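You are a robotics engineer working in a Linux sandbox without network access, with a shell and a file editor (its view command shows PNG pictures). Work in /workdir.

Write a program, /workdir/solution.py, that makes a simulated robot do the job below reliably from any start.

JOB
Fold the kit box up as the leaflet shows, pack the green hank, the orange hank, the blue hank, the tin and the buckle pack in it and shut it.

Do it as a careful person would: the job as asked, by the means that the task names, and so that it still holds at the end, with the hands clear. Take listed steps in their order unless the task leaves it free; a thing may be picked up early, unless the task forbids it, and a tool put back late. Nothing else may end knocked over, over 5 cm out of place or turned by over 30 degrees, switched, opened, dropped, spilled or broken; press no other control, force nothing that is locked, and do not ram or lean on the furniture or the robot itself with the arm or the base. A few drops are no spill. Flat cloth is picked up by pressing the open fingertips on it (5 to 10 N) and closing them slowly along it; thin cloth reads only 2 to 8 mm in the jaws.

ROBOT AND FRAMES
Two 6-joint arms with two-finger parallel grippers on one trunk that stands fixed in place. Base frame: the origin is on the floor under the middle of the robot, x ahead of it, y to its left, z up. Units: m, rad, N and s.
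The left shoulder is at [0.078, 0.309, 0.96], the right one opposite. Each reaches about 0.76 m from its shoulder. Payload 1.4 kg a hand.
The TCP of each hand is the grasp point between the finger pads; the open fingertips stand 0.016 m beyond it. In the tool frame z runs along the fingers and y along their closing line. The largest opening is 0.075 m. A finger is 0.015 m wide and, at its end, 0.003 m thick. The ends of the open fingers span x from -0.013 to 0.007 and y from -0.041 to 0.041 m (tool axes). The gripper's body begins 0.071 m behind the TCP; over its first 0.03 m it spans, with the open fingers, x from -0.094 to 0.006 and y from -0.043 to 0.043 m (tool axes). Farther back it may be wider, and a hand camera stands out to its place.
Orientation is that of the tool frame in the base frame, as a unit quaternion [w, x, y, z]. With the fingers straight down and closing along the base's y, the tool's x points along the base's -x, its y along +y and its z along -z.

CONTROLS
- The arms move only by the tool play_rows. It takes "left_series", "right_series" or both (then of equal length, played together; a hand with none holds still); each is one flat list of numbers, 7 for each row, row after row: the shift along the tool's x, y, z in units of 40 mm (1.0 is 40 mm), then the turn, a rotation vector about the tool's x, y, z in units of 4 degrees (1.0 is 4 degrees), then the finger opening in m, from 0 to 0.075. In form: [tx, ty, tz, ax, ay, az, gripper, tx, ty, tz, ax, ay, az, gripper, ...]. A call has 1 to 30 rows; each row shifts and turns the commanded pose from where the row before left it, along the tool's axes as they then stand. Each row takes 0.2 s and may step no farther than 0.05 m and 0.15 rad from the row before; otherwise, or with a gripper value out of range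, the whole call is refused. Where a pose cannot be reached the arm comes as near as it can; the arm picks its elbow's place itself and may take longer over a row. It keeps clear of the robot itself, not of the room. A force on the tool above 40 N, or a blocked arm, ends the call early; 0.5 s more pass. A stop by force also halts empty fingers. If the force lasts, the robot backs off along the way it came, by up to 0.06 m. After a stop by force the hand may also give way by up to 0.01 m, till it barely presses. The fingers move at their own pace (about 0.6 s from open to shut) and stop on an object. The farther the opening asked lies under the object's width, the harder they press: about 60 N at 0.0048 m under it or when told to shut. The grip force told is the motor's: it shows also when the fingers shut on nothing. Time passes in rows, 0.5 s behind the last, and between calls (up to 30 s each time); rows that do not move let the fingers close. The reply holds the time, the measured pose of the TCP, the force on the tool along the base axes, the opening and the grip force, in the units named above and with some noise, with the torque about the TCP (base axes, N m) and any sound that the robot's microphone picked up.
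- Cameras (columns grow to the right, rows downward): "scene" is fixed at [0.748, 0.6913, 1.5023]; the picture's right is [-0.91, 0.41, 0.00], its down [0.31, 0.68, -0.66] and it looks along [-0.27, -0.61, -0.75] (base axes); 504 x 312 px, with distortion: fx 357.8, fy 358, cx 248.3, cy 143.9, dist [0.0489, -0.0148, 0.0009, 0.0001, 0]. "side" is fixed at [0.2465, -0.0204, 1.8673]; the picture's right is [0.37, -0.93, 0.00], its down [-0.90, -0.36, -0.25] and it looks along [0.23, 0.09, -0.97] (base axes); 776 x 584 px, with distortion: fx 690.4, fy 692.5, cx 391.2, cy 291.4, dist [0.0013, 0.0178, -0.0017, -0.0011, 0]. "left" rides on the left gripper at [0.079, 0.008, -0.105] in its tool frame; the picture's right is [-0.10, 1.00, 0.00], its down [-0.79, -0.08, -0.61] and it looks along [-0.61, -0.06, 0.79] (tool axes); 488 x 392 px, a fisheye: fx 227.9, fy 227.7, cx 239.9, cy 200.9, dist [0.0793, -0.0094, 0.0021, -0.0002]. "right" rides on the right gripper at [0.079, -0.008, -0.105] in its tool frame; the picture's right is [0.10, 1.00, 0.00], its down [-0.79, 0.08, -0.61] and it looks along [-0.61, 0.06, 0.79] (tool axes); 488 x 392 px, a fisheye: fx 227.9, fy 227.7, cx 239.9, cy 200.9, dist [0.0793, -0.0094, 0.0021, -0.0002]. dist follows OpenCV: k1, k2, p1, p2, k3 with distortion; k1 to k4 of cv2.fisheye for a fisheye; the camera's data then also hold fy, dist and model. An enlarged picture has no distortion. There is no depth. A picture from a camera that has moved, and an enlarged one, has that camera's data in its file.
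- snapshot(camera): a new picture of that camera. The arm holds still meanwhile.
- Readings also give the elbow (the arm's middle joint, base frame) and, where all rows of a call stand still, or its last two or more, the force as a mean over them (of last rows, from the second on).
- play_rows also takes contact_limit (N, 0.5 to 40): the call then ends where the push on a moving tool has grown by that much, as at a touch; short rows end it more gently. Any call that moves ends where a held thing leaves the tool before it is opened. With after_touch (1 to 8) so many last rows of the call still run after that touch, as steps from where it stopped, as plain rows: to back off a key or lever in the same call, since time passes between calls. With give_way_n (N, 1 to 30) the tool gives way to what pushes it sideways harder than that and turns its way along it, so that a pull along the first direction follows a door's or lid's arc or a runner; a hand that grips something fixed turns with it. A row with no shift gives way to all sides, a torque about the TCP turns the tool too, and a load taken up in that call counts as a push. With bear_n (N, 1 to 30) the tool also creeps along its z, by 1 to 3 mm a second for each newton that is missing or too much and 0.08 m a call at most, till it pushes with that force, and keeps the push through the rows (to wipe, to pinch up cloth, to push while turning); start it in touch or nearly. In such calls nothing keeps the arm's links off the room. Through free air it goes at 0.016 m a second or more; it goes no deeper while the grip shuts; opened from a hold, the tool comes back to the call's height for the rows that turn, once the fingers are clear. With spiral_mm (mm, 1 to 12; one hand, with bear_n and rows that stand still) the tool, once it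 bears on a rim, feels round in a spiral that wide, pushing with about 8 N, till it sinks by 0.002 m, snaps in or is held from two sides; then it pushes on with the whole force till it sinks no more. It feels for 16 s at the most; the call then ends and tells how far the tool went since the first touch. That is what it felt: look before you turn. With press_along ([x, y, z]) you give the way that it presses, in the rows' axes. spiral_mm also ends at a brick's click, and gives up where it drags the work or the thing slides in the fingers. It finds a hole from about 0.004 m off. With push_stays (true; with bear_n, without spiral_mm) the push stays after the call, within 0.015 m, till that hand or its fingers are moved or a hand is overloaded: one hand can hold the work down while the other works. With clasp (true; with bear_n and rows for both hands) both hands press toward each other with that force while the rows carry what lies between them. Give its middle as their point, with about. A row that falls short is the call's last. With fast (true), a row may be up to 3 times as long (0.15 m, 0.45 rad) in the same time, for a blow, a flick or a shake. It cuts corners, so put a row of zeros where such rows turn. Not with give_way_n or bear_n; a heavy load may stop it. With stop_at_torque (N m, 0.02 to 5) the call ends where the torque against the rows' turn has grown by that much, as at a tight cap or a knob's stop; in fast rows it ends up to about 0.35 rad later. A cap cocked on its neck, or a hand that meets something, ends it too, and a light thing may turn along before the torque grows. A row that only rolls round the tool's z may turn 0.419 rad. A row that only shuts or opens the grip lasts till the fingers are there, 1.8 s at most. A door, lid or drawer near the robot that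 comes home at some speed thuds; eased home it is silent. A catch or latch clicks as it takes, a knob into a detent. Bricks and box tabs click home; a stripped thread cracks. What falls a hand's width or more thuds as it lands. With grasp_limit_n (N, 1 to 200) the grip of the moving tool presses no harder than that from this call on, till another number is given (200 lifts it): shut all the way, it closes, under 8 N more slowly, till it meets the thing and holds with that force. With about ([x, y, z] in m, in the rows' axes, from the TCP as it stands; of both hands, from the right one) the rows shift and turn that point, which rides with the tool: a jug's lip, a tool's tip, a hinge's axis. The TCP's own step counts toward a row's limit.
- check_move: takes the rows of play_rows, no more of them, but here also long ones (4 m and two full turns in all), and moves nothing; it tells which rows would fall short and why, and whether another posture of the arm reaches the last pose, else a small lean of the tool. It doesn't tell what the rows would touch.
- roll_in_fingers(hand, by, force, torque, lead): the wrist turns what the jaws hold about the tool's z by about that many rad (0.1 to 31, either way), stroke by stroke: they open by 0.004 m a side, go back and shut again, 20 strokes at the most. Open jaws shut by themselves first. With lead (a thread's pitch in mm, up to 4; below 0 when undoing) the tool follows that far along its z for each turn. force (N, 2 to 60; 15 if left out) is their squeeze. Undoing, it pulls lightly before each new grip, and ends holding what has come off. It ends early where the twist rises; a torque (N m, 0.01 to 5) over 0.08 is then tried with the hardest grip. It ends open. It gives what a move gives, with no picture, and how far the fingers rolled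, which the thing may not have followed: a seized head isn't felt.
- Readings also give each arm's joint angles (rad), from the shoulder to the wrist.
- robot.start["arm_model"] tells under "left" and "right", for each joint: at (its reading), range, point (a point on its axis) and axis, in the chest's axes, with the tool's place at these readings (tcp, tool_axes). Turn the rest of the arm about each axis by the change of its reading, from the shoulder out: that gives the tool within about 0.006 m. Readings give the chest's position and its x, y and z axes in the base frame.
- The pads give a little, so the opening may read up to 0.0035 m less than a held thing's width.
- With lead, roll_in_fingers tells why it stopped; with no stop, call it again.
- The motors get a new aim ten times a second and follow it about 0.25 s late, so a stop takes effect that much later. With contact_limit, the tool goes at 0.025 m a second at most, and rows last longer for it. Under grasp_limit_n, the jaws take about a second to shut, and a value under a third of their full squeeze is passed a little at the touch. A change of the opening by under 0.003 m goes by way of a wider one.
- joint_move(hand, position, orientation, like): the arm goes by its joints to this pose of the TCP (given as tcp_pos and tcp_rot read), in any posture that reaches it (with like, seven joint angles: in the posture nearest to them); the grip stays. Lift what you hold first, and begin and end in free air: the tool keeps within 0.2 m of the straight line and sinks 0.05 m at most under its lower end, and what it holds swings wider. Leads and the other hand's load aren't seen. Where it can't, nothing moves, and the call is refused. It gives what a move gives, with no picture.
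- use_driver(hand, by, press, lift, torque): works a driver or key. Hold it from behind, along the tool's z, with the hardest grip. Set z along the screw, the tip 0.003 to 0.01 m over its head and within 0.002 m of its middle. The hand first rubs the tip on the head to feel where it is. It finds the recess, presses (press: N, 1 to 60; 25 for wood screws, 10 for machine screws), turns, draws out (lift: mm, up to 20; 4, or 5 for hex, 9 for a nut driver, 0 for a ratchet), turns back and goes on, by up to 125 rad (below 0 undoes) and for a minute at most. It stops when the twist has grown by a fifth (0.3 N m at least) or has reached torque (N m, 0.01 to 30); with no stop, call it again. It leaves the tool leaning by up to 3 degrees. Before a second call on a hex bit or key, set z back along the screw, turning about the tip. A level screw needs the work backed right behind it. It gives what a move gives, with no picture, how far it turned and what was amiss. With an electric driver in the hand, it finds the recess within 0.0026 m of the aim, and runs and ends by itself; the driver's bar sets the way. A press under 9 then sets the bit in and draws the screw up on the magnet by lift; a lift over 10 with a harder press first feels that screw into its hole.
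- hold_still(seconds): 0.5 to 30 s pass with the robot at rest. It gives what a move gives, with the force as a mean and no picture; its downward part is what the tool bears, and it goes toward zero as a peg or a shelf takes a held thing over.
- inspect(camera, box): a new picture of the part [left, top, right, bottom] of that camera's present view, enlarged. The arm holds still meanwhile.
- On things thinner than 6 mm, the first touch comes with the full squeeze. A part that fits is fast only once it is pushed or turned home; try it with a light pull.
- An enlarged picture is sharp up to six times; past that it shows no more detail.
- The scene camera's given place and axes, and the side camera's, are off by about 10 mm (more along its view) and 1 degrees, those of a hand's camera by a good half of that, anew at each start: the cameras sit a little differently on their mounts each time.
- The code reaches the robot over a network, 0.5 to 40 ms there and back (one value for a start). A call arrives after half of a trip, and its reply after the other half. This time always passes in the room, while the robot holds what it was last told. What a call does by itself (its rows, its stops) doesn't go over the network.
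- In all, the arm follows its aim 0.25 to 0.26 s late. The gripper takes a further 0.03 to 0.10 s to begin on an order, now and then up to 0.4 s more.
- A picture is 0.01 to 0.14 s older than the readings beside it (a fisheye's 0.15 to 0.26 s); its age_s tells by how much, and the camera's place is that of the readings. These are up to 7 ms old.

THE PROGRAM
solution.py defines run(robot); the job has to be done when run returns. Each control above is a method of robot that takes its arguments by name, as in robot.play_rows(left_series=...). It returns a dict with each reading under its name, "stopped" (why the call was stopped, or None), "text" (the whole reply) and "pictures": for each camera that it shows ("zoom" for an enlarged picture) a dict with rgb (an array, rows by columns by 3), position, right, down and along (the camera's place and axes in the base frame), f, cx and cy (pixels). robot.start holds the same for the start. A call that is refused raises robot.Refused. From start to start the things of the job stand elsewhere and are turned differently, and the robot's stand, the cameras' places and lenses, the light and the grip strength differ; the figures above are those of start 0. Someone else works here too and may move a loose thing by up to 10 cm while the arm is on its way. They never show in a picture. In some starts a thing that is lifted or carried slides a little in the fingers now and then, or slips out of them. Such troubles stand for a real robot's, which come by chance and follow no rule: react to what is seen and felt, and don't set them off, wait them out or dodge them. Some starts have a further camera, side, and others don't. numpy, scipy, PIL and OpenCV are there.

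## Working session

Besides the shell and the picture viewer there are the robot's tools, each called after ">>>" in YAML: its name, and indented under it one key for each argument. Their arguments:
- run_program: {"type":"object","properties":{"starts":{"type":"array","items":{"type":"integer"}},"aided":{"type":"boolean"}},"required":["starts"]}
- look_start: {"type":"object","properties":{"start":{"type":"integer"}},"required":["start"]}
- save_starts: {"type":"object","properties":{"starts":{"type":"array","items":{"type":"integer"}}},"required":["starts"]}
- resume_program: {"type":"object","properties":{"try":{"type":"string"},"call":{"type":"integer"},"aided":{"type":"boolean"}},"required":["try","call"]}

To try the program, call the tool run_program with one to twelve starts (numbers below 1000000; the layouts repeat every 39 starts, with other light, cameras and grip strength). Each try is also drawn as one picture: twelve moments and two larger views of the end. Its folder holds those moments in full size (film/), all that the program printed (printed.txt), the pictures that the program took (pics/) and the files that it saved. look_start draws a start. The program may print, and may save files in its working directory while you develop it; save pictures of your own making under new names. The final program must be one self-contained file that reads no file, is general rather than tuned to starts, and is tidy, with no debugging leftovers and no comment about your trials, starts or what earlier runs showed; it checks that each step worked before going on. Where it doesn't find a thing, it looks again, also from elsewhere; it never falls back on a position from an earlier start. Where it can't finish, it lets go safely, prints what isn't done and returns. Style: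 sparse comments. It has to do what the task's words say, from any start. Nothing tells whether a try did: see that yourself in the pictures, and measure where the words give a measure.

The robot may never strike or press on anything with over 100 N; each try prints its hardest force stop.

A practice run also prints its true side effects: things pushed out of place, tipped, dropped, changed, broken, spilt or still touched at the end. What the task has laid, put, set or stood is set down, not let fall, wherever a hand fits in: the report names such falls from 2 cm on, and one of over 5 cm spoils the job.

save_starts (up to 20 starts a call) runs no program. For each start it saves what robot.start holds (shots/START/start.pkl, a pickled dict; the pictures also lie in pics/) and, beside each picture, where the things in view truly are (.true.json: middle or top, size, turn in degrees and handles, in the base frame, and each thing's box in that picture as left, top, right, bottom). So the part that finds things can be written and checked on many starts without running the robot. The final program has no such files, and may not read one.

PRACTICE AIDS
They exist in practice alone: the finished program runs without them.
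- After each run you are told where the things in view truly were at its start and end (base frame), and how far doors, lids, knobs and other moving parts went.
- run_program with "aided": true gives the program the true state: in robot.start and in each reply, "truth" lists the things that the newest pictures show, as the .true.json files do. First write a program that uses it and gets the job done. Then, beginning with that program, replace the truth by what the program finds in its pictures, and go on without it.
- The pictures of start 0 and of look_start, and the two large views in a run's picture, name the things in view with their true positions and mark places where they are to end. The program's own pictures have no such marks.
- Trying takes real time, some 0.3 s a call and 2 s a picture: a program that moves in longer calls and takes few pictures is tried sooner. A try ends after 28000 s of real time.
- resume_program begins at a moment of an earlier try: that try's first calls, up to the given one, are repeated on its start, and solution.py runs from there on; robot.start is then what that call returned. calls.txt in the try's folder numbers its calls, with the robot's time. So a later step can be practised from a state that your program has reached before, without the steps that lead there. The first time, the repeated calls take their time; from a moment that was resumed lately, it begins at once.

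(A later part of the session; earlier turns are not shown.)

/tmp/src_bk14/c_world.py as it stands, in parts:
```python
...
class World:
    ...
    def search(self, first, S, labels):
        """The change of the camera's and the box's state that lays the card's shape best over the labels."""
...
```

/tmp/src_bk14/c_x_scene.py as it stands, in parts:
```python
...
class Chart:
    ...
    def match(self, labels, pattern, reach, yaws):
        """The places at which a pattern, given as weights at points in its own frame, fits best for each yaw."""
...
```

```bash
cd /workdir; cat > dev/st.py <<'EOF'
import re,glob,ast,sys,collections
import numpy as np
rows=[]
for d in sorted(glob.glob('/workdir/runs/1[01]*_start*')):
    try: L=open(d+'/log.txt').read().split('\n')
    except: continue
    for i,l in enumerate(L):
        m=re.match(r'  stroke (.*) flip (\S+) lean (\S+) tilt (\S+) along (\S+)',l)
        if not m: continue
        name=m.group(1); key={'left wing':'left lid wing','right wing':'right lid wing','flap':'lid flap'}.get(name,name)
        g=L[i+1]; 
        def tr(l):
            k=re.findall(r'\{[^}]*\}',l); return ast.literal_eval(k[-1]) if k else None
        def ang(D): return D.get(key,0)+(D.get('inner wall',0) if name=='wall top' else 0)
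        a=tr(g)
        if a is None: continue
        box=re.search(r'\[\((\S+), (\S+), (\S+),',g.replace('np.float64(','')); 
        look=None; stop=False
        for l2 in L[i+2:i+14]:
            if l2.startswith('stopped'): stop=True
            if l2.startswith('  look'): look=tr(l2)
            if re.match(r'\d+ after',l2): break
        else: continue
        b=tr(l2); bel=(look or {}).get(name,0)+((look or {}).get('inner wall',0) if name=='wall top' else 0)
        rev=abs(float(box.group(3)))>90
        near={'left':'near','righ':'far'}.get(name[:4],'')
        if rev and near: near={'near':'far','far':'near'}[near]
        rows.append((d[14:],int(g.split()[0]),near+' '+name.split()[-1] if near else name+(' rev' if rev else ''),g.split()[2],*map(int,m.groups()[1:]),ang(a),ang(b),bel,stop,rev,float(box.group(1))))
G=collections.defaultdict(list)
for r in rows:
    if r[8]<8: G[(r[2],r[3],r[4],r[5],r[12] if 'wall' not in r[2] and 'flap' not in r[2] else '')].append(r)
for k in sorted(G,key=str):
    R=G[k]; print(k,len(R),'fail',sum(r[9]<r[8]+6 for r in R),'stop',sum(r[11] for r in R),'wrong',sum(abs(r[9]-r[10])>10 for r in R),' '.join('%s:%d(t%d,a%d)'%(r[0][:3]+'_'+r[0][9:],r[9],r[6],r[7]) for r in R if r[9]<r[8]+6)[:170])
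EOF
python3 dev/st.py
```

```text
('far side', 'L', -1, -20, False) 6 fail 2 stop 0 wrong 0 104_167:0(t34,a1) 104_199:4(t34,a1)
('far side', 'L', -1, -20, True) 1 fail 0 stop 0 wrong 0 
('far side', 'L', 1, -20, False) 3 fail 0 stop 1 wrong 0 
('far side', 'L', 1, -20, True) 2 fail 0 stop 2 wrong 0 
('far side', 'L', 1, 0, False) 2 fail 0 stop 0 wrong 0 
('far side', 'L', 1, 0, True) 1 fail 0 stop 0 wrong 0 
('far side', 'R', -1, 0, False) 3 fail 2 stop 0 wrong 0 108_1045:1(t34,a-1) 110_1045:5(t34,a-1)
('far side', 'R', -1, 20, False) 14 fail 2 stop 1 wrong 0 103_159:0(t34,a-1) 104_204:1(t34,a-1)
('far side', 'R', 1, 0, False) 5 fail 1 stop 0 wrong 0 105_250:3(t34,a-1)
('far side', 'R', 1, 20, False) 8 fail 1 stop 2 wrong 0 103_159:2(t34,a0)
('far wing', 'L', -1, -20, False) 4 fail 0 stop 0 wrong 0 
('far wing', 'L', -1, 0, False) 24 fail 6 stop 0 wrong 1 103_159:6(t34,a0) 103_180:4(t34,a1) 105_243:5(t34,a1) 105_249:6(t34,a0) 110_1045:4(t34,a0) 110_166:6(t34,a1)
('far wing', 'L', -1, 20, False) 1 fail 0 stop 0 wrong 0 
('far wing', 'L', 1, 0, False) 7 fail 0 stop 0 wrong 0 
('far wing', 'R', -1, 0, True) 2 fail 1 stop 0 wrong 0 101_149:1(t34,a0)
('far wing', 'R', -1, 20, True) 3 fail 3 stop 0 wrong 0 108_1089:0(t34,a0) 108_1089:0(t34,a1) 110_1050:0(t34,a0)
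('far wing', 'R', 1, 0, True) 2 fail 0 stop 2 wrong 0 
('far wing', 'R', 1, 20, True) 3 fail 1 stop 0 wrong 0 108_1050:0(t34,a0)
('flap rev', 'R', -1, 0, '') 3 fail 0 stop 0 wrong 0 
('flap', 'L', 1, 0, '') 31 fail 0 stop 0 wrong 0 
('inner wall rev', 'L', 1, -20, '') 4 fail 0 stop 0 wrong 0 
('inner wall', 'L', -1, 20, '') 1 fail 0 stop 0 wrong 0 
('inner wall', 'R', -1, -20, '') 4 fail 0 stop 0 wrong 0 
('inner wall', 'R', -1, 0, '') 10 fail 0 stop 0 wrong 0 
('inner wall', 'R', -1, 20, '') 15 fail 0 stop 0 wrong 0 
('near side', 'L', -1, 0, False) 11 fail 1 stop 0 wrong 0 104_167:3(t34,a1)
('near side', 'L', -1, 0, True) 3 fail 0 stop 0 wrong 0 
('near side', 'L', -1, 20, True) 1 fail 0 stop 1 wrong 0 
('near side', 'R', 1, 0, False) 24 fail 2 stop 3 wrong 1 104_170:0(t34,a-1) 104_170:1(t27,a0)
('near wing', 'L', -1, -20, False) 28 fail 16 stop 0 wrong 15 103_193:0(t34,a0) 103_193:1(t34,a0) 103_193:5(t34,a0) 104_167:8(t34,a0) 108_1045:0(t34,a0) 108_1045:0(t34,a0) 108_1045:1(t34,a-1) 108_1045:4(t34,a0) 110_1045:0(t34,a0) 11
('near wing', 'L', -1, 0, False) 17 fail 3 stop 2 wrong 0 104_167:3(t34,a0) 104_170:3(t34,a0) 105_255:6(t34,a0)
('near wing', 'L', 1, 0, False) 3 fail 0 stop 0 wrong 0 
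('near wing', 'L', 1, 20, False) 1 fail 0 stop 0 wrong 0 
('near wing', 'R', 1, 0, True) 3 fail 0 stop 0 wrong 0 
('wall top rev', 'L', 1, -20, '') 4 fail 0 stop 0 wrong 0 
('wall top', 'L', -1, 20, '') 1 fail 0 stop 0 wrong 0 
('wall top', 'R', -1, -20, '') 6 fail 1 stop 0 wrong 0 108_1045:9(t34,a0)
('wall top', 'R', -1, 0, '') 22 fail 1 stop 0 wrong 0 108_1045:5(t34,a0)
('wall top', 'R', -1, 20, '') 5 fail 0 stop 0 wrong 0 
```

```bash
cd /workdir; python3 -c "
import cv2,numpy as np
I=[cv2.imread('runs/110_start1045/my/%03d.png'%n) for n in (112,113,119,121,122,126)]
cv2.imwrite('/tmp/o.png',np.vstack([np.hstack(I[:3]),np.hstack(I[3:])]))"; grep -n "look 11[2-9]\|look 12[0-6]" runs/110_start1045/log.txt | sed "s/{.*'left wing'/{/" | cut -c1-120
```

```text
307:  look 112 left 0.95 {'front wall': 90, 'wall top': 90, 'inner wall': 90, 'left side': 90, 'left front ear': 90, 'le
310:  look 113 left 0.93 {: 41, 'right side': 90, 'right front ear': 90, 'right back ear': 96} [376.417 -59.416 361.517]
314:  look 114 right 1.00 {: 41, 'right side': 90, 'right front ear': 90, 'right back ear': 96} [374.529 -60.6   361.332
315:  look 115 left 0.98 {: 3, 'right side': 90, 'right front ear': 90, 'right back ear': 96} [375.016 -60.759 361.357]
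316:  look 116 left 0.96 {'front wall': 90, 'wall top': 90, 'inner wall': 90, 'left side': 90, 'left front ear': 90, 'le
319:  look 117 left 0.93 {: 40, 'right side': 90, 'right front ear': 90, 'right back ear': 96} [373.748 -59.569 361.848]
321:  look 118 right 1.00 {: 40, 'right side': 90, 'right front ear': 90, 'right back ear': 96} [372.08  -60.538 361.697
322:  look 119 left 1.00 {: 25, 'right side': 90, 'right front ear': 90, 'right back ear': 96} [372.321 -60.639 361.641]
325:  look 120 left 1.00 {'front wall': 90, 'wall top': 90, 'inner wall': 90, 'left side': 89, 'left front ear': 90, 'le
327:  look 121 left 0.96 {'front wall': 90, 'wall top': 90, 'inner wall': 90, 'left side': 89, 'left front ear': 90, 'le
330:  look 122 left 0.93 {: 41, 'right side': 90, 'right front ear': 90, 'right back ear': 96} [372.345 -59.205 362.03 ]
334:  look 123 right 0.82 {: 41, 'right side': 90, 'right front ear': 90, 'right back ear': 96} [371.056 -60.4   361.84 
335:  look 124 left 1.00 {: -3, 'right side': 90, 'right front ear': 90, 'right back ear': 96} [370.912 -60.5   361.838]
336:  look 125 left 0.96 {'front wall': 90, 'wall top': 90, 'inner wall': 90, 'left side': 89, 'left front ear': 90, 'le
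339:  look 126 left 1.00 {: 3, 'right side': 90, 'right front ear': 90, 'right back ear': 96} [369.16  -60.115 362.629]
```

View /tmp/o.png

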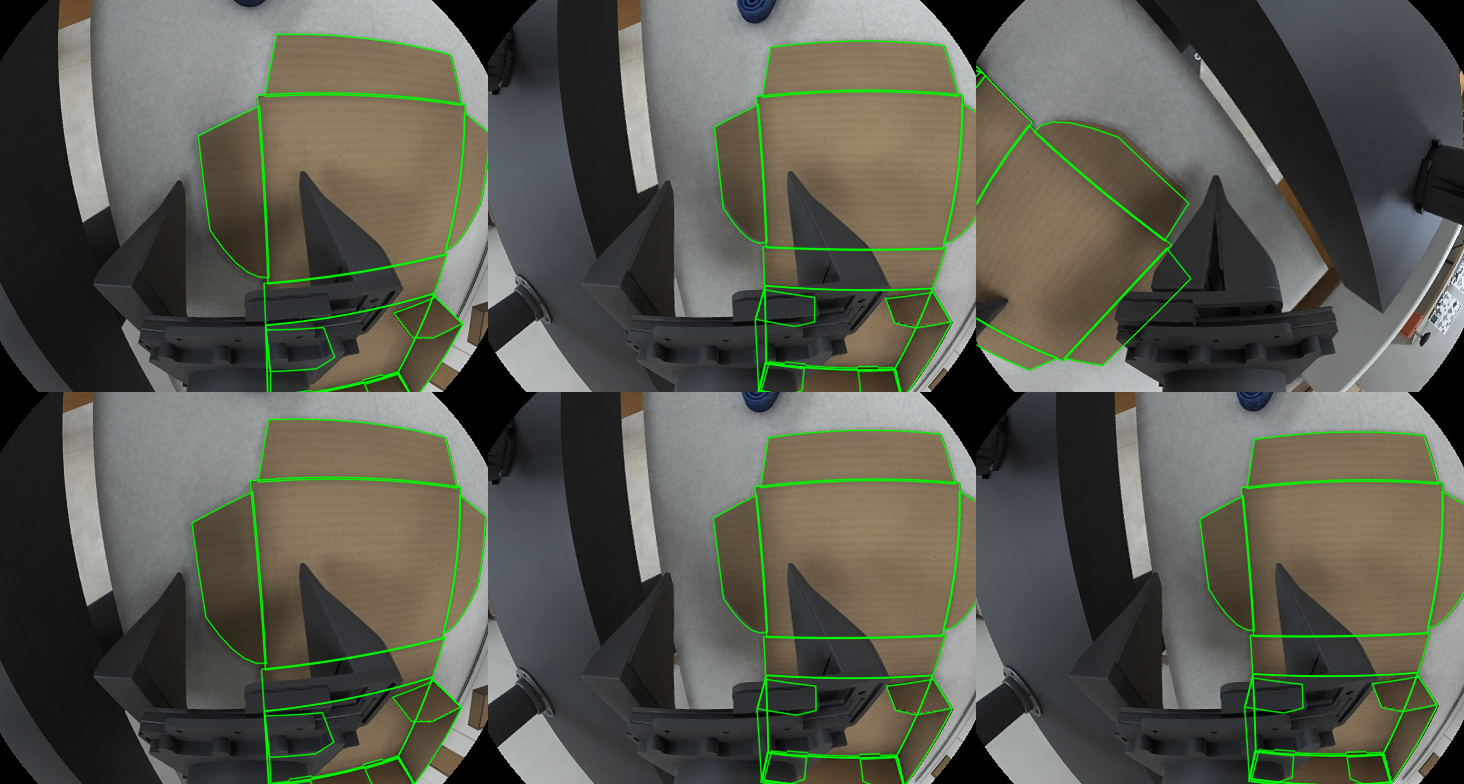

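```bash
cd /workdir; ls; wc -l src/*
```

```text
LAST
__pycache__
build.py
dev
my
pics
runs
shots
solution.py
src
start0
   206 src/a_geometry.py
   115 src/b_box.py
   380 src/c_world.py
   183 src/c_x_scene.py
   369 src/d_rig.py
   818 src/f_fold.py
   587 src/g_job.py
  2658 total
```

```bash
cd /workdir; cat src/f_fold.py
```

```text
# A way to do something: its cost, the hand, a function that gives its keys, and the stroke it belongs to.
Plan = namedtuple("Plan", "cost hand keys stroke", defaults=(None,))
# For each wall that lies flat at first: its height, and the middle and half length of its straight edge (mm).
WALLS = {"side": (53, 0, 55), "wing": (45, 227, 22), "flap": (45.4, 0, 55), "top": (58.5, 0, 22), "wall": (51.6, 0, 22)}
FRONT = ("front wall", "wall top", "inner wall")
LID = ("back wall", "lid", "flap", "left wing", "right wing")
SIDES, WINGS = ("left side", "right side"), ("left wing", "right wing")
EARS = [f"{side} {end} ear" for end in ("front", "back") for side in ("left", "right")]
HEEL = mm([-94, 0, -87])
PIN_FORCE, PIN_GRIP, HOLD_FORCE = 25, 15, 18
GRIP_FOLD, MOST_GAP = 132, 0.08


def fingertip(point, R, width=0.0, force=np.zeros(3), offset=np.zeros(3)):
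    """The key that puts the middle of the fingertips, or the place that far beside it, at a point."""
    lever = R[:, 2] * TIP + offset
    return Key(point - lever, R, width, np.r_[force, np.cross(lever, force)])


def landing(key, force=2.0):
    """The last keys of a soft descent onto something firm."""
    free = [raised(key, height) for height in (0.016, 0.01, 0.005, 0)]
    return free + [free[-1]._replace(push=np.r_[0, 0, -force * share, 0, 0, 0]) for share in (0.5, 1)]


def backed(key, distance):
    return Key(key.p - key.R[:, 2] * distance, key.R, key.width)


def upright(yaw, lean=0, toward=EX):
    """A hand that points down, turned by yaw, its wrist leaning toward a direction."""
    return turn(np.cross(EZ, toward), lean) @ turn(EZ, yaw) @ DOWN


def abreast(point, R, edges, out):
    """Shifts the shut fingers' tip along a level direction until the hand just touches one of these edges."""
    spheres = hand_spheres(0.0)
    d = (point + (spheres[:, :3] - EZ * TIP) @ R.T)[:, None] - np.array(edges)
    half = (spheres[:, 3:] - 0.002) ** 2 - d[..., 2] ** 2
    return point + out * np.where(half > 0, np.sqrt(abs(half)) - d @ out, -0.01).max()


STANCES = [(lean, upright(yaw, lean, turn(EZ, way) @ EX)) for yaw in range(0, 360, 30)
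           for lean, way in [(0, 0), *itertools.product((15, 30), range(0, 360, 90))]]


def crease_frame(world, name, along):
    """A place on a flat panel's crease, the way out from it, and the height of the wall beyond."""
    (R, t), panel = world.frame(), PANELS[name]
    height, middle, half = mm(WALLS[name.split()[-1]])
    origin = panel.pivot * [1, 1, 0] + abs(panel.axis) * (middle + along * half)
    return R @ origin + t, R @ np.cross(EZ, panel.axis), height


class Stroke:
    """One finger pins the card behind a crease; the other grips the wall's edge and lifts it as the hand tilts.

    Once the wall stands steeply between the fingers, the edge slides on the pad and the closing grip folds it over.
    """

    def __init__(self, world, name, along, flip, lean, tilt):
        self.world, self.name, self.along, self.flip, self.lean, self.tilt = world, name, along, flip, lean, tilt
        self.height, angles = crease_frame(world, name, along)[2], world.angles()
        start = angles[name] + (angles["inner wall"] if name == "wall top" else 0)
        self.first = np.interp(start, (6, 16), (-2.5, 2))
        self.reach = self.height * np.cos(rad(start)) + CARD / 2 * np.sin(rad(start))
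        self.rise = self.height * np.sin(rad(start)) - CARD / 2
        self.pin = 0.003 if name == "inner wall" else np.clip(OPEN - self.reach - 0.007, 0.009, 0.04)
        self.open = min(OPEN, self.reach + self.pin + 0.012)
        self.shut = max(0.004, self.pin * np.sin(rad(GRIP_FOLD)) / np.sin(rad(GRIP_FOLD - tilt)))

    def stuck_angle(self, tilt):
        shift = self.pin * (np.sin(rad(tilt)) - np.sin(rad(self.first))) - self.reach * np.sin(rad(self.first))
        return tilt + deg(np.arcsin(min(1, (self.rise + CARD / 2 + shift) / self.height)))

    def slides(self, tilt):
        return self.stuck_angle(tilt) - tilt > 45

    def span(self, tilt):
        stuck = self.pin * np.cos(rad(tilt)) + self.height * np.cos(rad(self.stuck_angle(tilt) - tilt))
        return self.shut if self.slides(tilt) and tilt > 0.6 * self.tilt else stuck

    def key(self, tilt, span, width=None, up=0.0, back=0.0, force=PIN_FORCE, heel=0.0):
        crease, out, _ = crease_frame(self.world, self.name, self.along)
        closing = out * np.cos(rad(tilt)) + EZ * np.sin(rad(tilt))
        tool = turn(closing, self.lean) @ axes(out * np.sin(rad(tilt)) - EZ * np.cos(rad(tilt)), closing * self.flip)
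        point = crease - out * self.pin + EZ * (CARD + up) - tool[:, 2] * back
        key = fingertip(point, tool, span if width is None else width, -EZ * force, -closing * span / 2)
        share = heel * (self.rise < 0.005)
        return key._replace(push=key.push + np.r_[0, 0, 0, np.cross(closing * span * share, -EZ * force)])

    def keys(self):
        return [self.key(self.first, self.open, up=self.rise + 0.025, force=0), self.key(self.first, self.open),
                *(self.key(t, self.span(t)) for t in (self.tilt / 2, self.tilt)),
                self.key(self.tilt * 0.6, self.open, back=0.05, force=0)]


class Folder(Rig):
    def __init__(self, robot):
        super().__init__(robot)
        self.chosen, self.shunned = [], []

    def look(self, hand, view=None):
        """Brings the box's model up to date with a new picture."""
        view = view or self.view(hand)
        matched = self.world.fit(view)
        self.seen(view, matched)
        if matched < 0.5 and self.world.overlap(view)[0] > (0.1 if matched > 0.3 else 0.03):
            raise Lost("the box is not as expected")
        return view

    def check(self, hand):
        """A last look before a plan is carried out."""
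        before = self.world.x[BOX:].copy()
        view = self.look(hand)
        if (abs(self.world.x[BOX:] - before) > [0.025, 0.025, 0.12] + [rad(17)] * len(CREASES)).any():
            raise Moved("the box is not as it seemed")
        return view

    def measure(self, hand, name, low, high):
        """Looks for a crease's angle anywhere in this range, if need be again from higher up."""
        for again in (False, True):
            if again:
                self.move(hand, [raised(Key(*self.world.tool(hand, self.aim[hand])), 0.035)], rest=2)
            view = self.view(hand)
            self.world.fit(view)
            angle, lead = self.world.gauge(view, name, np.arange(low, high, 3))
            log("gauge", name, angle, round(lead))
            if lead > 10:
                if abs(angle - self.angle(name)) > 5:
                    self.world.expect(name, angle, 3)
                break
        self.look(hand, view)

    def angle(self, name):
        return self.world.angles()[name]

    def bent(self):
        """The angle between the front wall and the inner wall."""
        return self.angle("wall top") + self.angle("inner wall")

    def seen(self, view, matched):
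        pass

    def trace(self, *_):
        pass

    @contextmanager
    def touching(self, hand):
        """Work on the card, which may shift it; after a stop the hand eases its grip and draws back."""
        entry = self.aim[hand]
        try:
            yield
        except Stopped as why:
            log("stopped", why)
            self.trace("stop", None)
            self.shunned += self.chosen
            self.withdraw(hand, [entry, *self.lifted(hand, entry)[:2]][-1])
            self.free_hands()
            self.world.loosen(0.015, 5)
        self.world.loosen(0.004, 1.2)

    def free_hands(self):
        for hand in sorted(HANDS, key=lambda h: (h not in self.astray, self.push[h].any())):
            with suppress(Trouble):
                if hand in self.astray or self.push[hand].any():
                    self.withdraw(hand)

    def withdraw(self, hand, *on):
        q, width = self.q[hand], min(OPEN, self.opening(hand) + 0.02)
        chain = [q, *self.lifted(hand, q)[:2][-1:], *on]
        way = [q] * 4 + self.pace(hand, chain, 0.6) + chain[-1:] * 2
        self.play({hand: [(q, width, np.zeros(6)) for q in way]})
        if hand in self.astray:
            self.realign(hand)

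    def at(self, x, y, z):
        """A point given in mm in the box's frame."""
        R, t = self.world.frame()
        return R @ mm([x, y, z]) + t

    def borne(self, point):
        return point[0] > self.world.table[0, 0] + 0.012

    def blocks(self, *without):
        return self.obstacles() + slabs({n: p for n, p in self.world.places().items() if n not in without})

    def ranked(self, plans, blocks, beside=None):
        """The plans that keep clear of joint limits and obstacles, best first, each with its joint angles."""
        waiting = []
        for plan in sorted(plans, key=lambda plan: plan.cost):
            while waiting and waiting[0][0].cost <= plan.cost:
                yield waiting.pop(0)
            Q, margin = self.rate(plan.hand, plan.keys(), blocks, beside)
            if margin > 0:
                travel = abs(Q[0, 0] - self.aim[plan.hand]).max()
                failures = sum(hand == plan.hand and abs(q - Q[0, 0]).max() < 0.2 for hand, q in self.shunned)
                waiting.append((plan._replace(cost=plan.cost + 2 * (1 - margin) + 0.2 * travel + failures), Q))
                waiting.sort(key=lambda entry: entry[0].cost)
        yield from waiting

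    def adopt(self, plan):
        """Asks the robot whether it would follow a plan, and notes its start, so that another is preferred if it fails."""
        self.chosen.append((plan.hand, self.solve(plan.hand, plan.keys()[0])))
        if not self.allows(plan.hand, plan.keys()):
            del self.chosen[:-1]
            raise Barred("the robot is in its own way")
        return plan

    def choose(self, plans, blocks, what, beside=None):
        for plan, _ in self.ranked(plans, blocks, beside):
            return self.adopt(plan)
        raise OutOfReach(f"no way to reach {what}")

    def lift_edge(self, name):
        plans = []
        for along, flip, lean, tilt in itertools.product((0, -1, 1), (1, -1), (0, -20, 20), (48, 41, 34, 27, 20)):
            stroke = Stroke(self.world, name, along, flip, lean, tilt)
            wanted = 34 if name != "inner wall" and (stroke.rise < 0.005 or stroke.pin > 0.032) else 48
            cost = abs(tilt - wanted) / 12 + 0.2 * abs(along) + abs(lean) / 50
            crease, out, _ = crease_frame(self.world, name, along)
            if self.borne(crease - out * stroke.pin):
                plans += [Plan(cost, hand, stroke.keys, stroke) for hand in HANDS]
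        _, hand, _, stroke = self.choose(plans, self.blocks(name), f"the {name}")
        self.go({hand: stroke.keys()[0], other(hand): self.parked(other(hand))})
        self.check(hand)
        self.vet(hand, stroke.keys())
        first, slides = stroke.first, stroke.slides(stroke.tilt)
        angle = 0.54 * (120 if slides else stroke.stuck_angle(stroke.tilt)) - 4
        back = stroke.tilt if slides else next(t for t in np.arange(first, 50) if stroke.stuck_angle(t) > angle)
        tilts = [*np.linspace(first, stroke.tilt, 5), *[stroke.tilt] * 9, *np.linspace(stroke.tilt, back, 5)[1:]]
        grip, wide = partial(stroke.key, first, stroke.span(first), 0.02, force=24), stroke.open
        with self.touching(hand):
            self.move(hand, [*landing(stroke.key(first, wide, force=0)), stroke.key(first, wide, force=24, heel=0.35),
                             grip(heel=0.35)], rest=4, grasp_limit_n=14)
            self.trace("gripped", hand, stroke)
            if self.opening(hand) > stroke.span(first) + 0.002:
                self.move(hand, [grip(heel=0.15)], rest=3)
                self.trace("eased", hand)
            keys = [stroke.key(t, stroke.span(t), stroke.shut, force=PIN_FORCE - 4 * (i > 13)) for i, t in enumerate(tilts)]
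            keys += [stroke.key(back, wide, force=force) for force in (20, 18, 10, 0)]
            self.play({hand: self.steps(hand, keys)}, grasp_limit_n=PIN_GRIP, fast=True)
            self.move(hand, [stroke.key(back, wide, back=0.035, force=0), stroke.key(15, OPEN, up=0.07, force=0)],
                      0.2, 0.7, rest=2)
        if name == "wall top":
            self.world.expect(name, 0.3 * angle, 3)
            self.world.expect("inner wall", 0.7 * angle, 10)
        else:
            self.world.expect(name, angle, 12)
        self.look(hand)
        self.trace("after", hand)

    def holds(self, spots):
        """Plans to press the card down at one of these spots (mm)."""
        def keys(spot, R):
            return [fingertip(self.at(*spot, 3), R, force=-EZ * HOLD_FORCE)]

        return [Plan(0.15 * i + lean / 60, hand, partial(keys, spot, R))
                for i, spot in enumerate(spots) if self.borne(self.at(*spot, 0))
                for lean, R in STANCES for hand in HANDS]

    def partners(self, plans):
        """The feasible plans with their spheres; the fingers above their tips have to be clear too."""
        blocks, found = self.blocks(), []
        for plan, Q in self.ranked(plans, blocks):
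            centres, radii = self.bodies(plan.hand, Q, 0.0)
            if gaps(blocks, centres[:1, -8:-4], radii[-8:-4])[0] > 0.006:
                found.append((plan, (centres, radii)))
        return found

    def partner(self, hand, Q, partners):
        """The cheapest partner that keeps clear of this hand's postures, with its cost."""
        spheres, best = self.bodies(hand, Q, 0.05), (np.inf, None)
        for plan, theirs in partners:
            if plan.hand != hand and plan.cost < best[0]:
                gap = sphere_gap(spheres, theirs)
                cost = plan.cost + max(0, 2 - gap / 0.015)
                if gap > 0.008 and cost < best[0]:
                    best = cost, plan
        return best

    def pair(self, plans, blocks, spots, what):
        """The best plan for which the other hand can hold the card down, and that hold."""
        holds, best = self.partners(self.holds(spots)), (np.inf, None, None)
        for plan, Q in itertools.islice(self.ranked(plans, blocks), 40):
            if plan.cost > best[0]:
                break
            cost, hold = self.partner(plan.hand, Q, holds)
            if plan.cost + cost < best[0]:
                best = plan.cost + cost, plan, hold
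        if best[1] is None:
            raise OutOfReach(f"no way to reach {what} with both hands")
        return self.adopt(best[1]), self.adopt(best[2])

    def assisted(self, plans, blocks, spots, what):
        """Takes a hand to the start of the best plan, with the other one pressing the card down."""
        for holder in (h for h in HANDS if self.push[h].any()):
            tip = self.tip(holder)
            if min(norm(self.at(*spot, 3) - tip) for spot in spots) < 0.025:
                beside = np.array([[self.aim[holder]], [self.sent(holder)]])
                for plan, _ in self.ranked([p for p in plans if p.hand != holder and p.cost < 1], blocks, beside):
< truncated lines 304-559 >
...)

    def roll_front(self, rebend):
        """Rolls the front wall in, or if it stands already, presses its tabs home."""
        standing = self.angle("front wall") > 80
        spots = [(x, y) for y in (25, 45, 65) for x in (0, -45, 45)]
        plans = self.front_plans(self.seat_keys if standing else partial(self.roll_keys, rebend=rebend), (55, 65), (-55, -42, -66))
        plan = self.assisted(plans, self.blocks(*FRONT, *SIDES, *EARS), spots, "the front wall")
        hand, keys = plan.hand, plan.keys()
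        log("roll", hand, plan.keys.args, round(plan.cost, 2))
        pinched = standing
        with self.touching(hand):
            if standing:
                self.move(hand, keys[1:2], 0.08)
            else:
                self.move(hand, keys[1:7], 0.06, rest=1, grasp_limit_n=200)
                self.trace("roll", hand)
            if not standing and self.opening(hand) < 0.045:
                for extra in (3, 6, 9):
                    if self.pose(hand)[0][2] > keys[6].p[2] + 0.005:
                        self.move(hand, [plan.keys(extra=extra)[6]], rest=2)
                        self.trace("harder", hand)
                self.move(hand, keys[7:9], 0.06, rest=5)
                self.trace("pinch", hand)
                pinched = 0.005 < self.opening(hand) < 0.012 and self.pose(hand)[0][2] < keys[8].p[2] + 0.015
            if pinched:
                self.press_tabs(hand, *plan.keys.args[:2])
            back = keys[1::-1] if standing else keys[-2:-4:-1] if self.clicked else keys[5::-1]
            self.move(hand, [raised(key, 0.004) for key in back], 0.1, rest=2)
        shut = {name: (89, 1.5) for name in (*FRONT, *SIDES, *EARS[:2])}
        sprung = dict(zip(FRONT, ((48, 10), (30 if pinched else 8, 8), (65, 12))))
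        self.go({hand: self.overlook(hand, -110, 140)})
        self.decide(hand, [shut] if self.clicked else [shut, sprung] if pinched else [sprung])
        self.trace("rolled", hand)

    def overlook(self, hand, y, height):
        """The key from which a hand's camera looks down on the box at this place along it (mm)."""
        tilts = [turn(EY, -pitch) for pitch in (0, 8, 16, 24)]
        keys = [Key(self.at(0, y, 0) + E @ mm([12, 0, height]), E @ DOWN, OPEN) for E in tilts]
        return next((key for key in keys if self.rate(hand, [key], self.furniture)[1] > 0.2), keys[-1])

    def decide(self, hand, outcomes):
        """Takes on the outcome, given as creases' angles and spreads, that a new picture bears out best."""
        world, view, results = self.world, self.view(hand), []
        start = world.x, world.P
        for outcome in outcomes:
            world.x, world.P = start[0].copy(), start[1].copy()
            for name, (angle, spread) in outcome.items():
                world.expect(name, angle, spread)
            results.append((world.fit(view) + np.dot(world.overlap(view), (-3, 2)), world.x, world.P))
        log("decide", [round(r[0], 2) for r in results])
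        _, world.x, world.P = max(results, key=lambda result: result[0])
        self.look(hand, view)

    def lid_point(self, x, back, lid, y, depth=0, panel="lid", **angles):
        E, t = fold({**self.world.angles(), "back wall": back, "lid": lid, **angles}, *self.world.frame())[panel]
        return E @ mm([x, y, depth]) + t

    def raise_keys(self, s, flip, lean):
        """The hand pinches a wing and draws the lid up by it, keeping it taut."""
        R, wing = self.world.frame()[0], "left wing" if s < 0 else "right wing"

        def key(back, width, pull=0.0):
            tool = R @ turn(EX, lean + back / 3) @ axes(-EZ, flip * EX)
            return fingertip(self.lid_point(s * 113, back, 0, 228, 1.5, wing), tool, width,
                             R @ turn(EX, back) @ [0, pull, pull / 2])

        first, last = key(self.world.angles()["back wall"], 0.045), key(35, 0.04)
        keys = [key(back, 0.0, pull) for back, pull in ((20, 4), (40, 4), (55, 4), (70, 3), (50, 0), (35, 0))]
        return [backed(first, 0.05), first, first._replace(width=0.0), *keys, last, backed(last, 0.05)]

    def raise_lid(self):
        """Gives the hand that drew the lid up, and whether the tray stayed flat meanwhile."""
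        plans = [Plan(abs(lean + 10) / 30, hand, partial(self.raise_keys, s, flip, lean))
                 for hand in HANDS for s in (-1, 1) for flip in (1, -1) for lean in (5, -10, -25)]
        spots = [(0, -22), (-45, -22), (45, -22), (0, 10)]
        plan = self.assisted(plans, self.blocks(*LID), spots, "the lid")
        hand, keys, flat = plan.hand, plan.keys(), False
        log("raise", hand, plan.keys.args)
        with self.touching(hand):
            self.move(hand, keys[1:3], rest=4, grasp_limit_n=40)
            level = self.tip(other(hand))[2]
            self.move(hand, keys[3:7], 0.12, rest=10)
            flat = self.tip(other(hand))[2] < level + 0.006
            self.trace("up %s" % flat, None)
            self.move(hand, keys[7:], 0.15 if flat else 0.06, rest=2)
        self.world.expect("back wall", 20 if flat else 7, 8)
        self.world.expect("lid", 0, 5)
        self.look(hand)
        return hand, flat

    def astride(self, flip, lean, tilt):
        """A hand whose fingers close along the box, its wrist tilted away from the front."""
        return self.world.frame()[0] @ turn(EX, -tilt) @ turn(EY, lean) @ axes(-EZ, flip * EY)

    def corner_key(self, x, flip, lean, total, press=3.5, forward=0.0):
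        """One finger presses on the lid; the other, behind the back wall, keeps the box from sliding."""
        B, R = self.world.frame()[0], self.astride(flip, lean, np.interp(total, (138, 147, 153, 180), (25, 33, 35, 10.5)))
        point = self.lid_point(x, 90, total - 90, np.interp(total, (147, 152, 180), (189, 196, 199)))
        width = OPEN if total < 150 else 0.066
        half = R[:, 1] * flip * (width + 0.003) / 2
        key = fingertip(point, R, width, B @ turn(EX, total) @ EZ * press, -half)
        return key._replace(push=key.push + fingertip(point, R, width, -B[:, 1] * forward, half).push)

    def push_keys(self, x, flip, lean, tilt):
        """The shut fingers push the lid over from behind; a lid that is bent already, close to its crease."""
        angles, B, R = self.world.angles(), self.world.frame()[0], self.astride(flip, lean, tilt)
        start = angles["back wall"] + angles["lid"]
        reach, shift, end, push = (155, 50, 96 + angles["lid"], 4) if angles["lid"] > 20 else (240, 80, 110, 2.5)

        def key(total, bend=25, gap=0.0, force=push):
            back = min(total - angles["lid"], 90)
            edge, tip = (self.lid_point(x, back, total - back, y, 0, "flap", flap=angles["flap"] + bend) for y in (288, 333))
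            beside = abreast(edge + R[:, 2] * min(0.04, edge[2] - TABLE - 0.015), R, [edge, tip], B[:, 1])
            share = np.clip((total - shift) / 30, 0, 1)
            point = beside * (1 - share) + self.lid_point(x, back, total - back, reach) * share + B[:, 1] * gap
            return fingertip(point, R, 0.0, B @ turn(EX, max(total, 60)) @ EZ * force)

        first = key(start, 0, 0.018, 0)
        keys = [backed(first, 0.09), first, *map(key, np.linspace(start, end, 8))]
        for total, y in ((max(124, end), 208), (max(135, end), 189)):
            keys.append(fingertip(self.lid_point(x, 90, total - 90, y), R, 0.0, B @ turn(EX, total) @ EZ * 3))
        return keys + [self.corner_key(x, flip, lean, *row) for row in ((135, 3), (153, 3.5, 6), (180, 10))]

    def tuck_keys(self, x, R, total=154, flap=58, force=5.5):
        """The shut fingers hold the tray by its front wall; then they fold the flap in and draw it down."""
        B = self.world.frame()[0]

        def on_flap(angle, push=0.0, gap=0):
            point = self.lid_point(x, 90, total - 90, 323, -2 - gap, "flap", flap=angle)
            return fingertip(point, R, 0.0, unit(self.at(x, 81.5, 54.5) - point) * push)

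        def at(y, z, push=(0, 0)):
            return fingertip(self.at(x, y, z), R, 0.0, B @ [0, *push])

        keys = [at(-80, 57, (4, -18)), at(-81, 62), at(-140, 105)]
        keys += [on_flap(flap, 0, 15), on_flap(flap), on_flap(80, 3), on_flap(102, force)]
        return keys + [at(-68, 57, (force - 1, -1)), at(-75, 63), at(-95, 70), keys[2]]

    def lid_plans(self):
        """One hand's way to hold the tray and tuck the flap, and the other's to push the lid over."""
        B, blocks, found = self.world.frame()[0], self.blocks(*LID), []
        tucks = [Plan(abs(lean - 33) / 30 + abs(x) / 100 + abs(way) / 80 + abs(np.sin(rad(yaw))), hand,
                      partial(self.tuck_keys, x, B @ upright(yaw, lean, turn(EZ, way) @ -EY)))
                 for hand in HANDS for x in (0, -30, 30) for lean in (25, 33, 42) for way in (0, -30, 30)
                 for yaw in (0, -30, 30, 150, 180, 210)]
        for tuck, Q in itertools.islice(self.ranked(tucks, blocks), 12):
            hand, x = other(tuck.hand), tuck.keys.args[0]
            pushes = [Plan(abs(tilt - 25) / 30 + abs(lean) / 30 + abs(shift) / 50, hand,
                           partial(self.push_keys, x + shift, flip, lean, tilt))
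                      for shift in (0, -25, 25) for flip in (1, -1) for lean in (0, -12, 12, -24, 24) for tilt in (25, 12, 0)]
            for push, _ in itertools.islice(self.ranked(pushes, blocks, Q[:, [0] * 13 + [6, 7]]), 1):
                found.append((tuck, push))
            if len(found) == 2:
                break
        if not found:
            raise OutOfReach("no way to reach the lid with both hands")
        return min(found, key=lambda plans: sum(plan.cost for plan in plans))

    def hold_ridge(self, plan):
        """Presses on the top of the front wall; where the fingers slip off it, they try a little farther over."""
        hand, (B, t), shift = plan.hand, self.world.frame(), 0.0
        for _ in range(4):
            pressed = plan.keys()[0]
            pressed = pressed._replace(p=pressed.p + B[:, 1] * shift)
            self.move(hand, [raised(pressed, 0.008)], 0.15, rest=1)
            self.settle(hand)
            self.move(hand, [*landing(pressed)[2:], pressed], rest=2)
            self.trace("hold", None)
            _, y, z = B.T @ (self.tip(hand) - t)
            if z > 0.0485:
                return
            shift -= np.sign(y + 0.079) * 0.0035
            self.let_go(hand)
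        raise Trouble("the fingers find no hold on the front wall")

    def fingers(self, hand):
        """Both fingertips in the box's frame, the one nearer to its front first."""
        (B, t), closing = self.world.frame(), self.pose(hand)[1][:, 1]
        tips = (self.tip(hand) + np.outer((-0.5, 0.5), closing) * (self.opening(hand) + 0.003) - t) @ B
        return tips[tips[:, 1].argsort()]

    def lid_angle(self, hand):
        """The lid's slope, as told by the finger that rests on it."""
        _, y, z = self.fingers(hand)[0]
        return deg(np.arctan2(z - 0.0545, y - 0.0815)) % 360

    def tuck_flap(self, tuck, push, force):
        """Folds the flap behind the front wall and draws it down; tells whether it went in."""
        front, rear, corner = tuck.hand, push.hand, partial(self.corner_key, *push.keys.args[:3])

        def both(keys, speed, before, after):
            ours = self.line(front, keys, speed)
            theirs = self.steps(rear, [corner(*row) for row in np.linspace(before, after, len(ours) + 1)[1:]])
            self.play({front: ours + ours[-1:] * 2, rear: theirs})

        def depth():
            return self.fingers(rear)[1, 1] - self.fingers(front)[:, 1].mean()

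        self.move(rear, [corner(153)], 0.04, rest=2)
        self.trace("lower %.0f %s" % (self.lid_angle(rear), self.fingers(rear).round(3)[:, 1:].ravel()), None)
        if self.lid_angle(rear) > 162:
            return True
        self.world.expect("back wall", 89, 3)
        self.world.expect("lid", self.lid_angle(rear) - 89, 4)
        self.world.unsettle("flap", 6)
        self.world.fit(self.view(front))
        keys = partial(tuck.keys, np.clip(self.lid_angle(rear), 148, 160), np.clip(self.angle("flap"), 35, 70))
        self.move(front, keys()[3:5], 0.08)
        both(keys(force)[5:7], 0.03, (153, 3.5, 0), (154, 3.5, force))
        while depth() > 0.152 and force < 12:
            self.trace("short %.0f %.1f" % (self.lid_angle(rear), depth() * 1e3), None)
            force += 2
            both(keys(force)[6:7], 0.03, (154, 3.5, force), (154, 3.5, force))
        self.trace("in %.0f %.1f" % (self.lid_angle(rear), depth() * 1e3), None)
        both(keys(force)[7:8], 0.02, (154, 3.5, force), (167, 4.5, force))
        self.trace("down %.0f %.1f" % (self.lid_angle(rear), depth() * 1e3), None)
        if depth() > 0.155 or self.lid_angle(rear) < 163:
            both([keys(3)[6], keys()[3]], 0.04, (167, 3, force), (153, 3, -2))
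            return False
        both(keys()[8:9], 0.01, (167, 4.5, force), (175, 8, 0))
        self.trace("tucked %.0f" % self.lid_angle(rear), None)
        self.move(front, keys()[9:])
        return True

    def press_lid(self, push):
        """Presses the lid down; a wing that comes down on something works it aside as it is pressed again."""
        corner = partial(self.corner_key, *push.keys.args[:3])
        for force in (12, 15, 18, 18, 18, 18):
            self.move(push.hand, [corner(181, force)], 0.03, rest=4)
            self.trace("pressed %.1f" % self.lid_angle(push.hand), None)
            if self.lid_angle(push.hand) > 180:
                return self.wait(3)
            self.move(push.hand, [corner(160, 0)], 0.06, rest=2)

    def shut_lid(self):
        tuck, push = self.lid_plans()
        front, rear = self.adopt(tuck).hand, self.adopt(push).hand
        log("lid", front, round(tuck.cost, 2), tuck.keys.args[0], round(push.cost, 2), push.keys.args[0])
        self.go({front: raised(tuck.keys()[0], 0.06), rear: push.keys()[0]})
        self.check(rear)
        self.check(front)
        self.vet(front, tuck.keys())
        self.vet(rear, push.keys())
        with self.touching(rear):
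            self.hold_ridge(tuck)
            self.move(rear, push.keys()[1:-3], 0.1)
            self.trace("pushed", None)
            self.move(rear, push.keys()[-3:-2], 0.03, rest=1)
            self.trace("opened %s" % self.fingers(rear).round(3)[:, 1:].ravel(), None)
            self.move(front, tuck.keys()[1:3], 0.15)
            self.move(rear, [self.corner_key(*push.keys.args[:3], 147), self.corner_key(*push.keys.args[:3], 149)], 0.06)
            if any(self.tuck_flap(tuck, push, force) for force in (5.5, 7.5, 9.5)):
                self.press_lid(push)
            self.let_go(rear)
        self.go({rear: self.parked(rear), front: tuck.keys()[2]})
        shut = {**{name: (89, 2) for name in LID}, "lid": (88, 6)}
        ajar = [{"back wall": (back, 12), "lid": (lid, 15), "flap": (60, 8)} for back, lid in ((50, 45), (80, 65))]
        self.decide(front, [shut, *ajar])
        self.trace("done", None)
```

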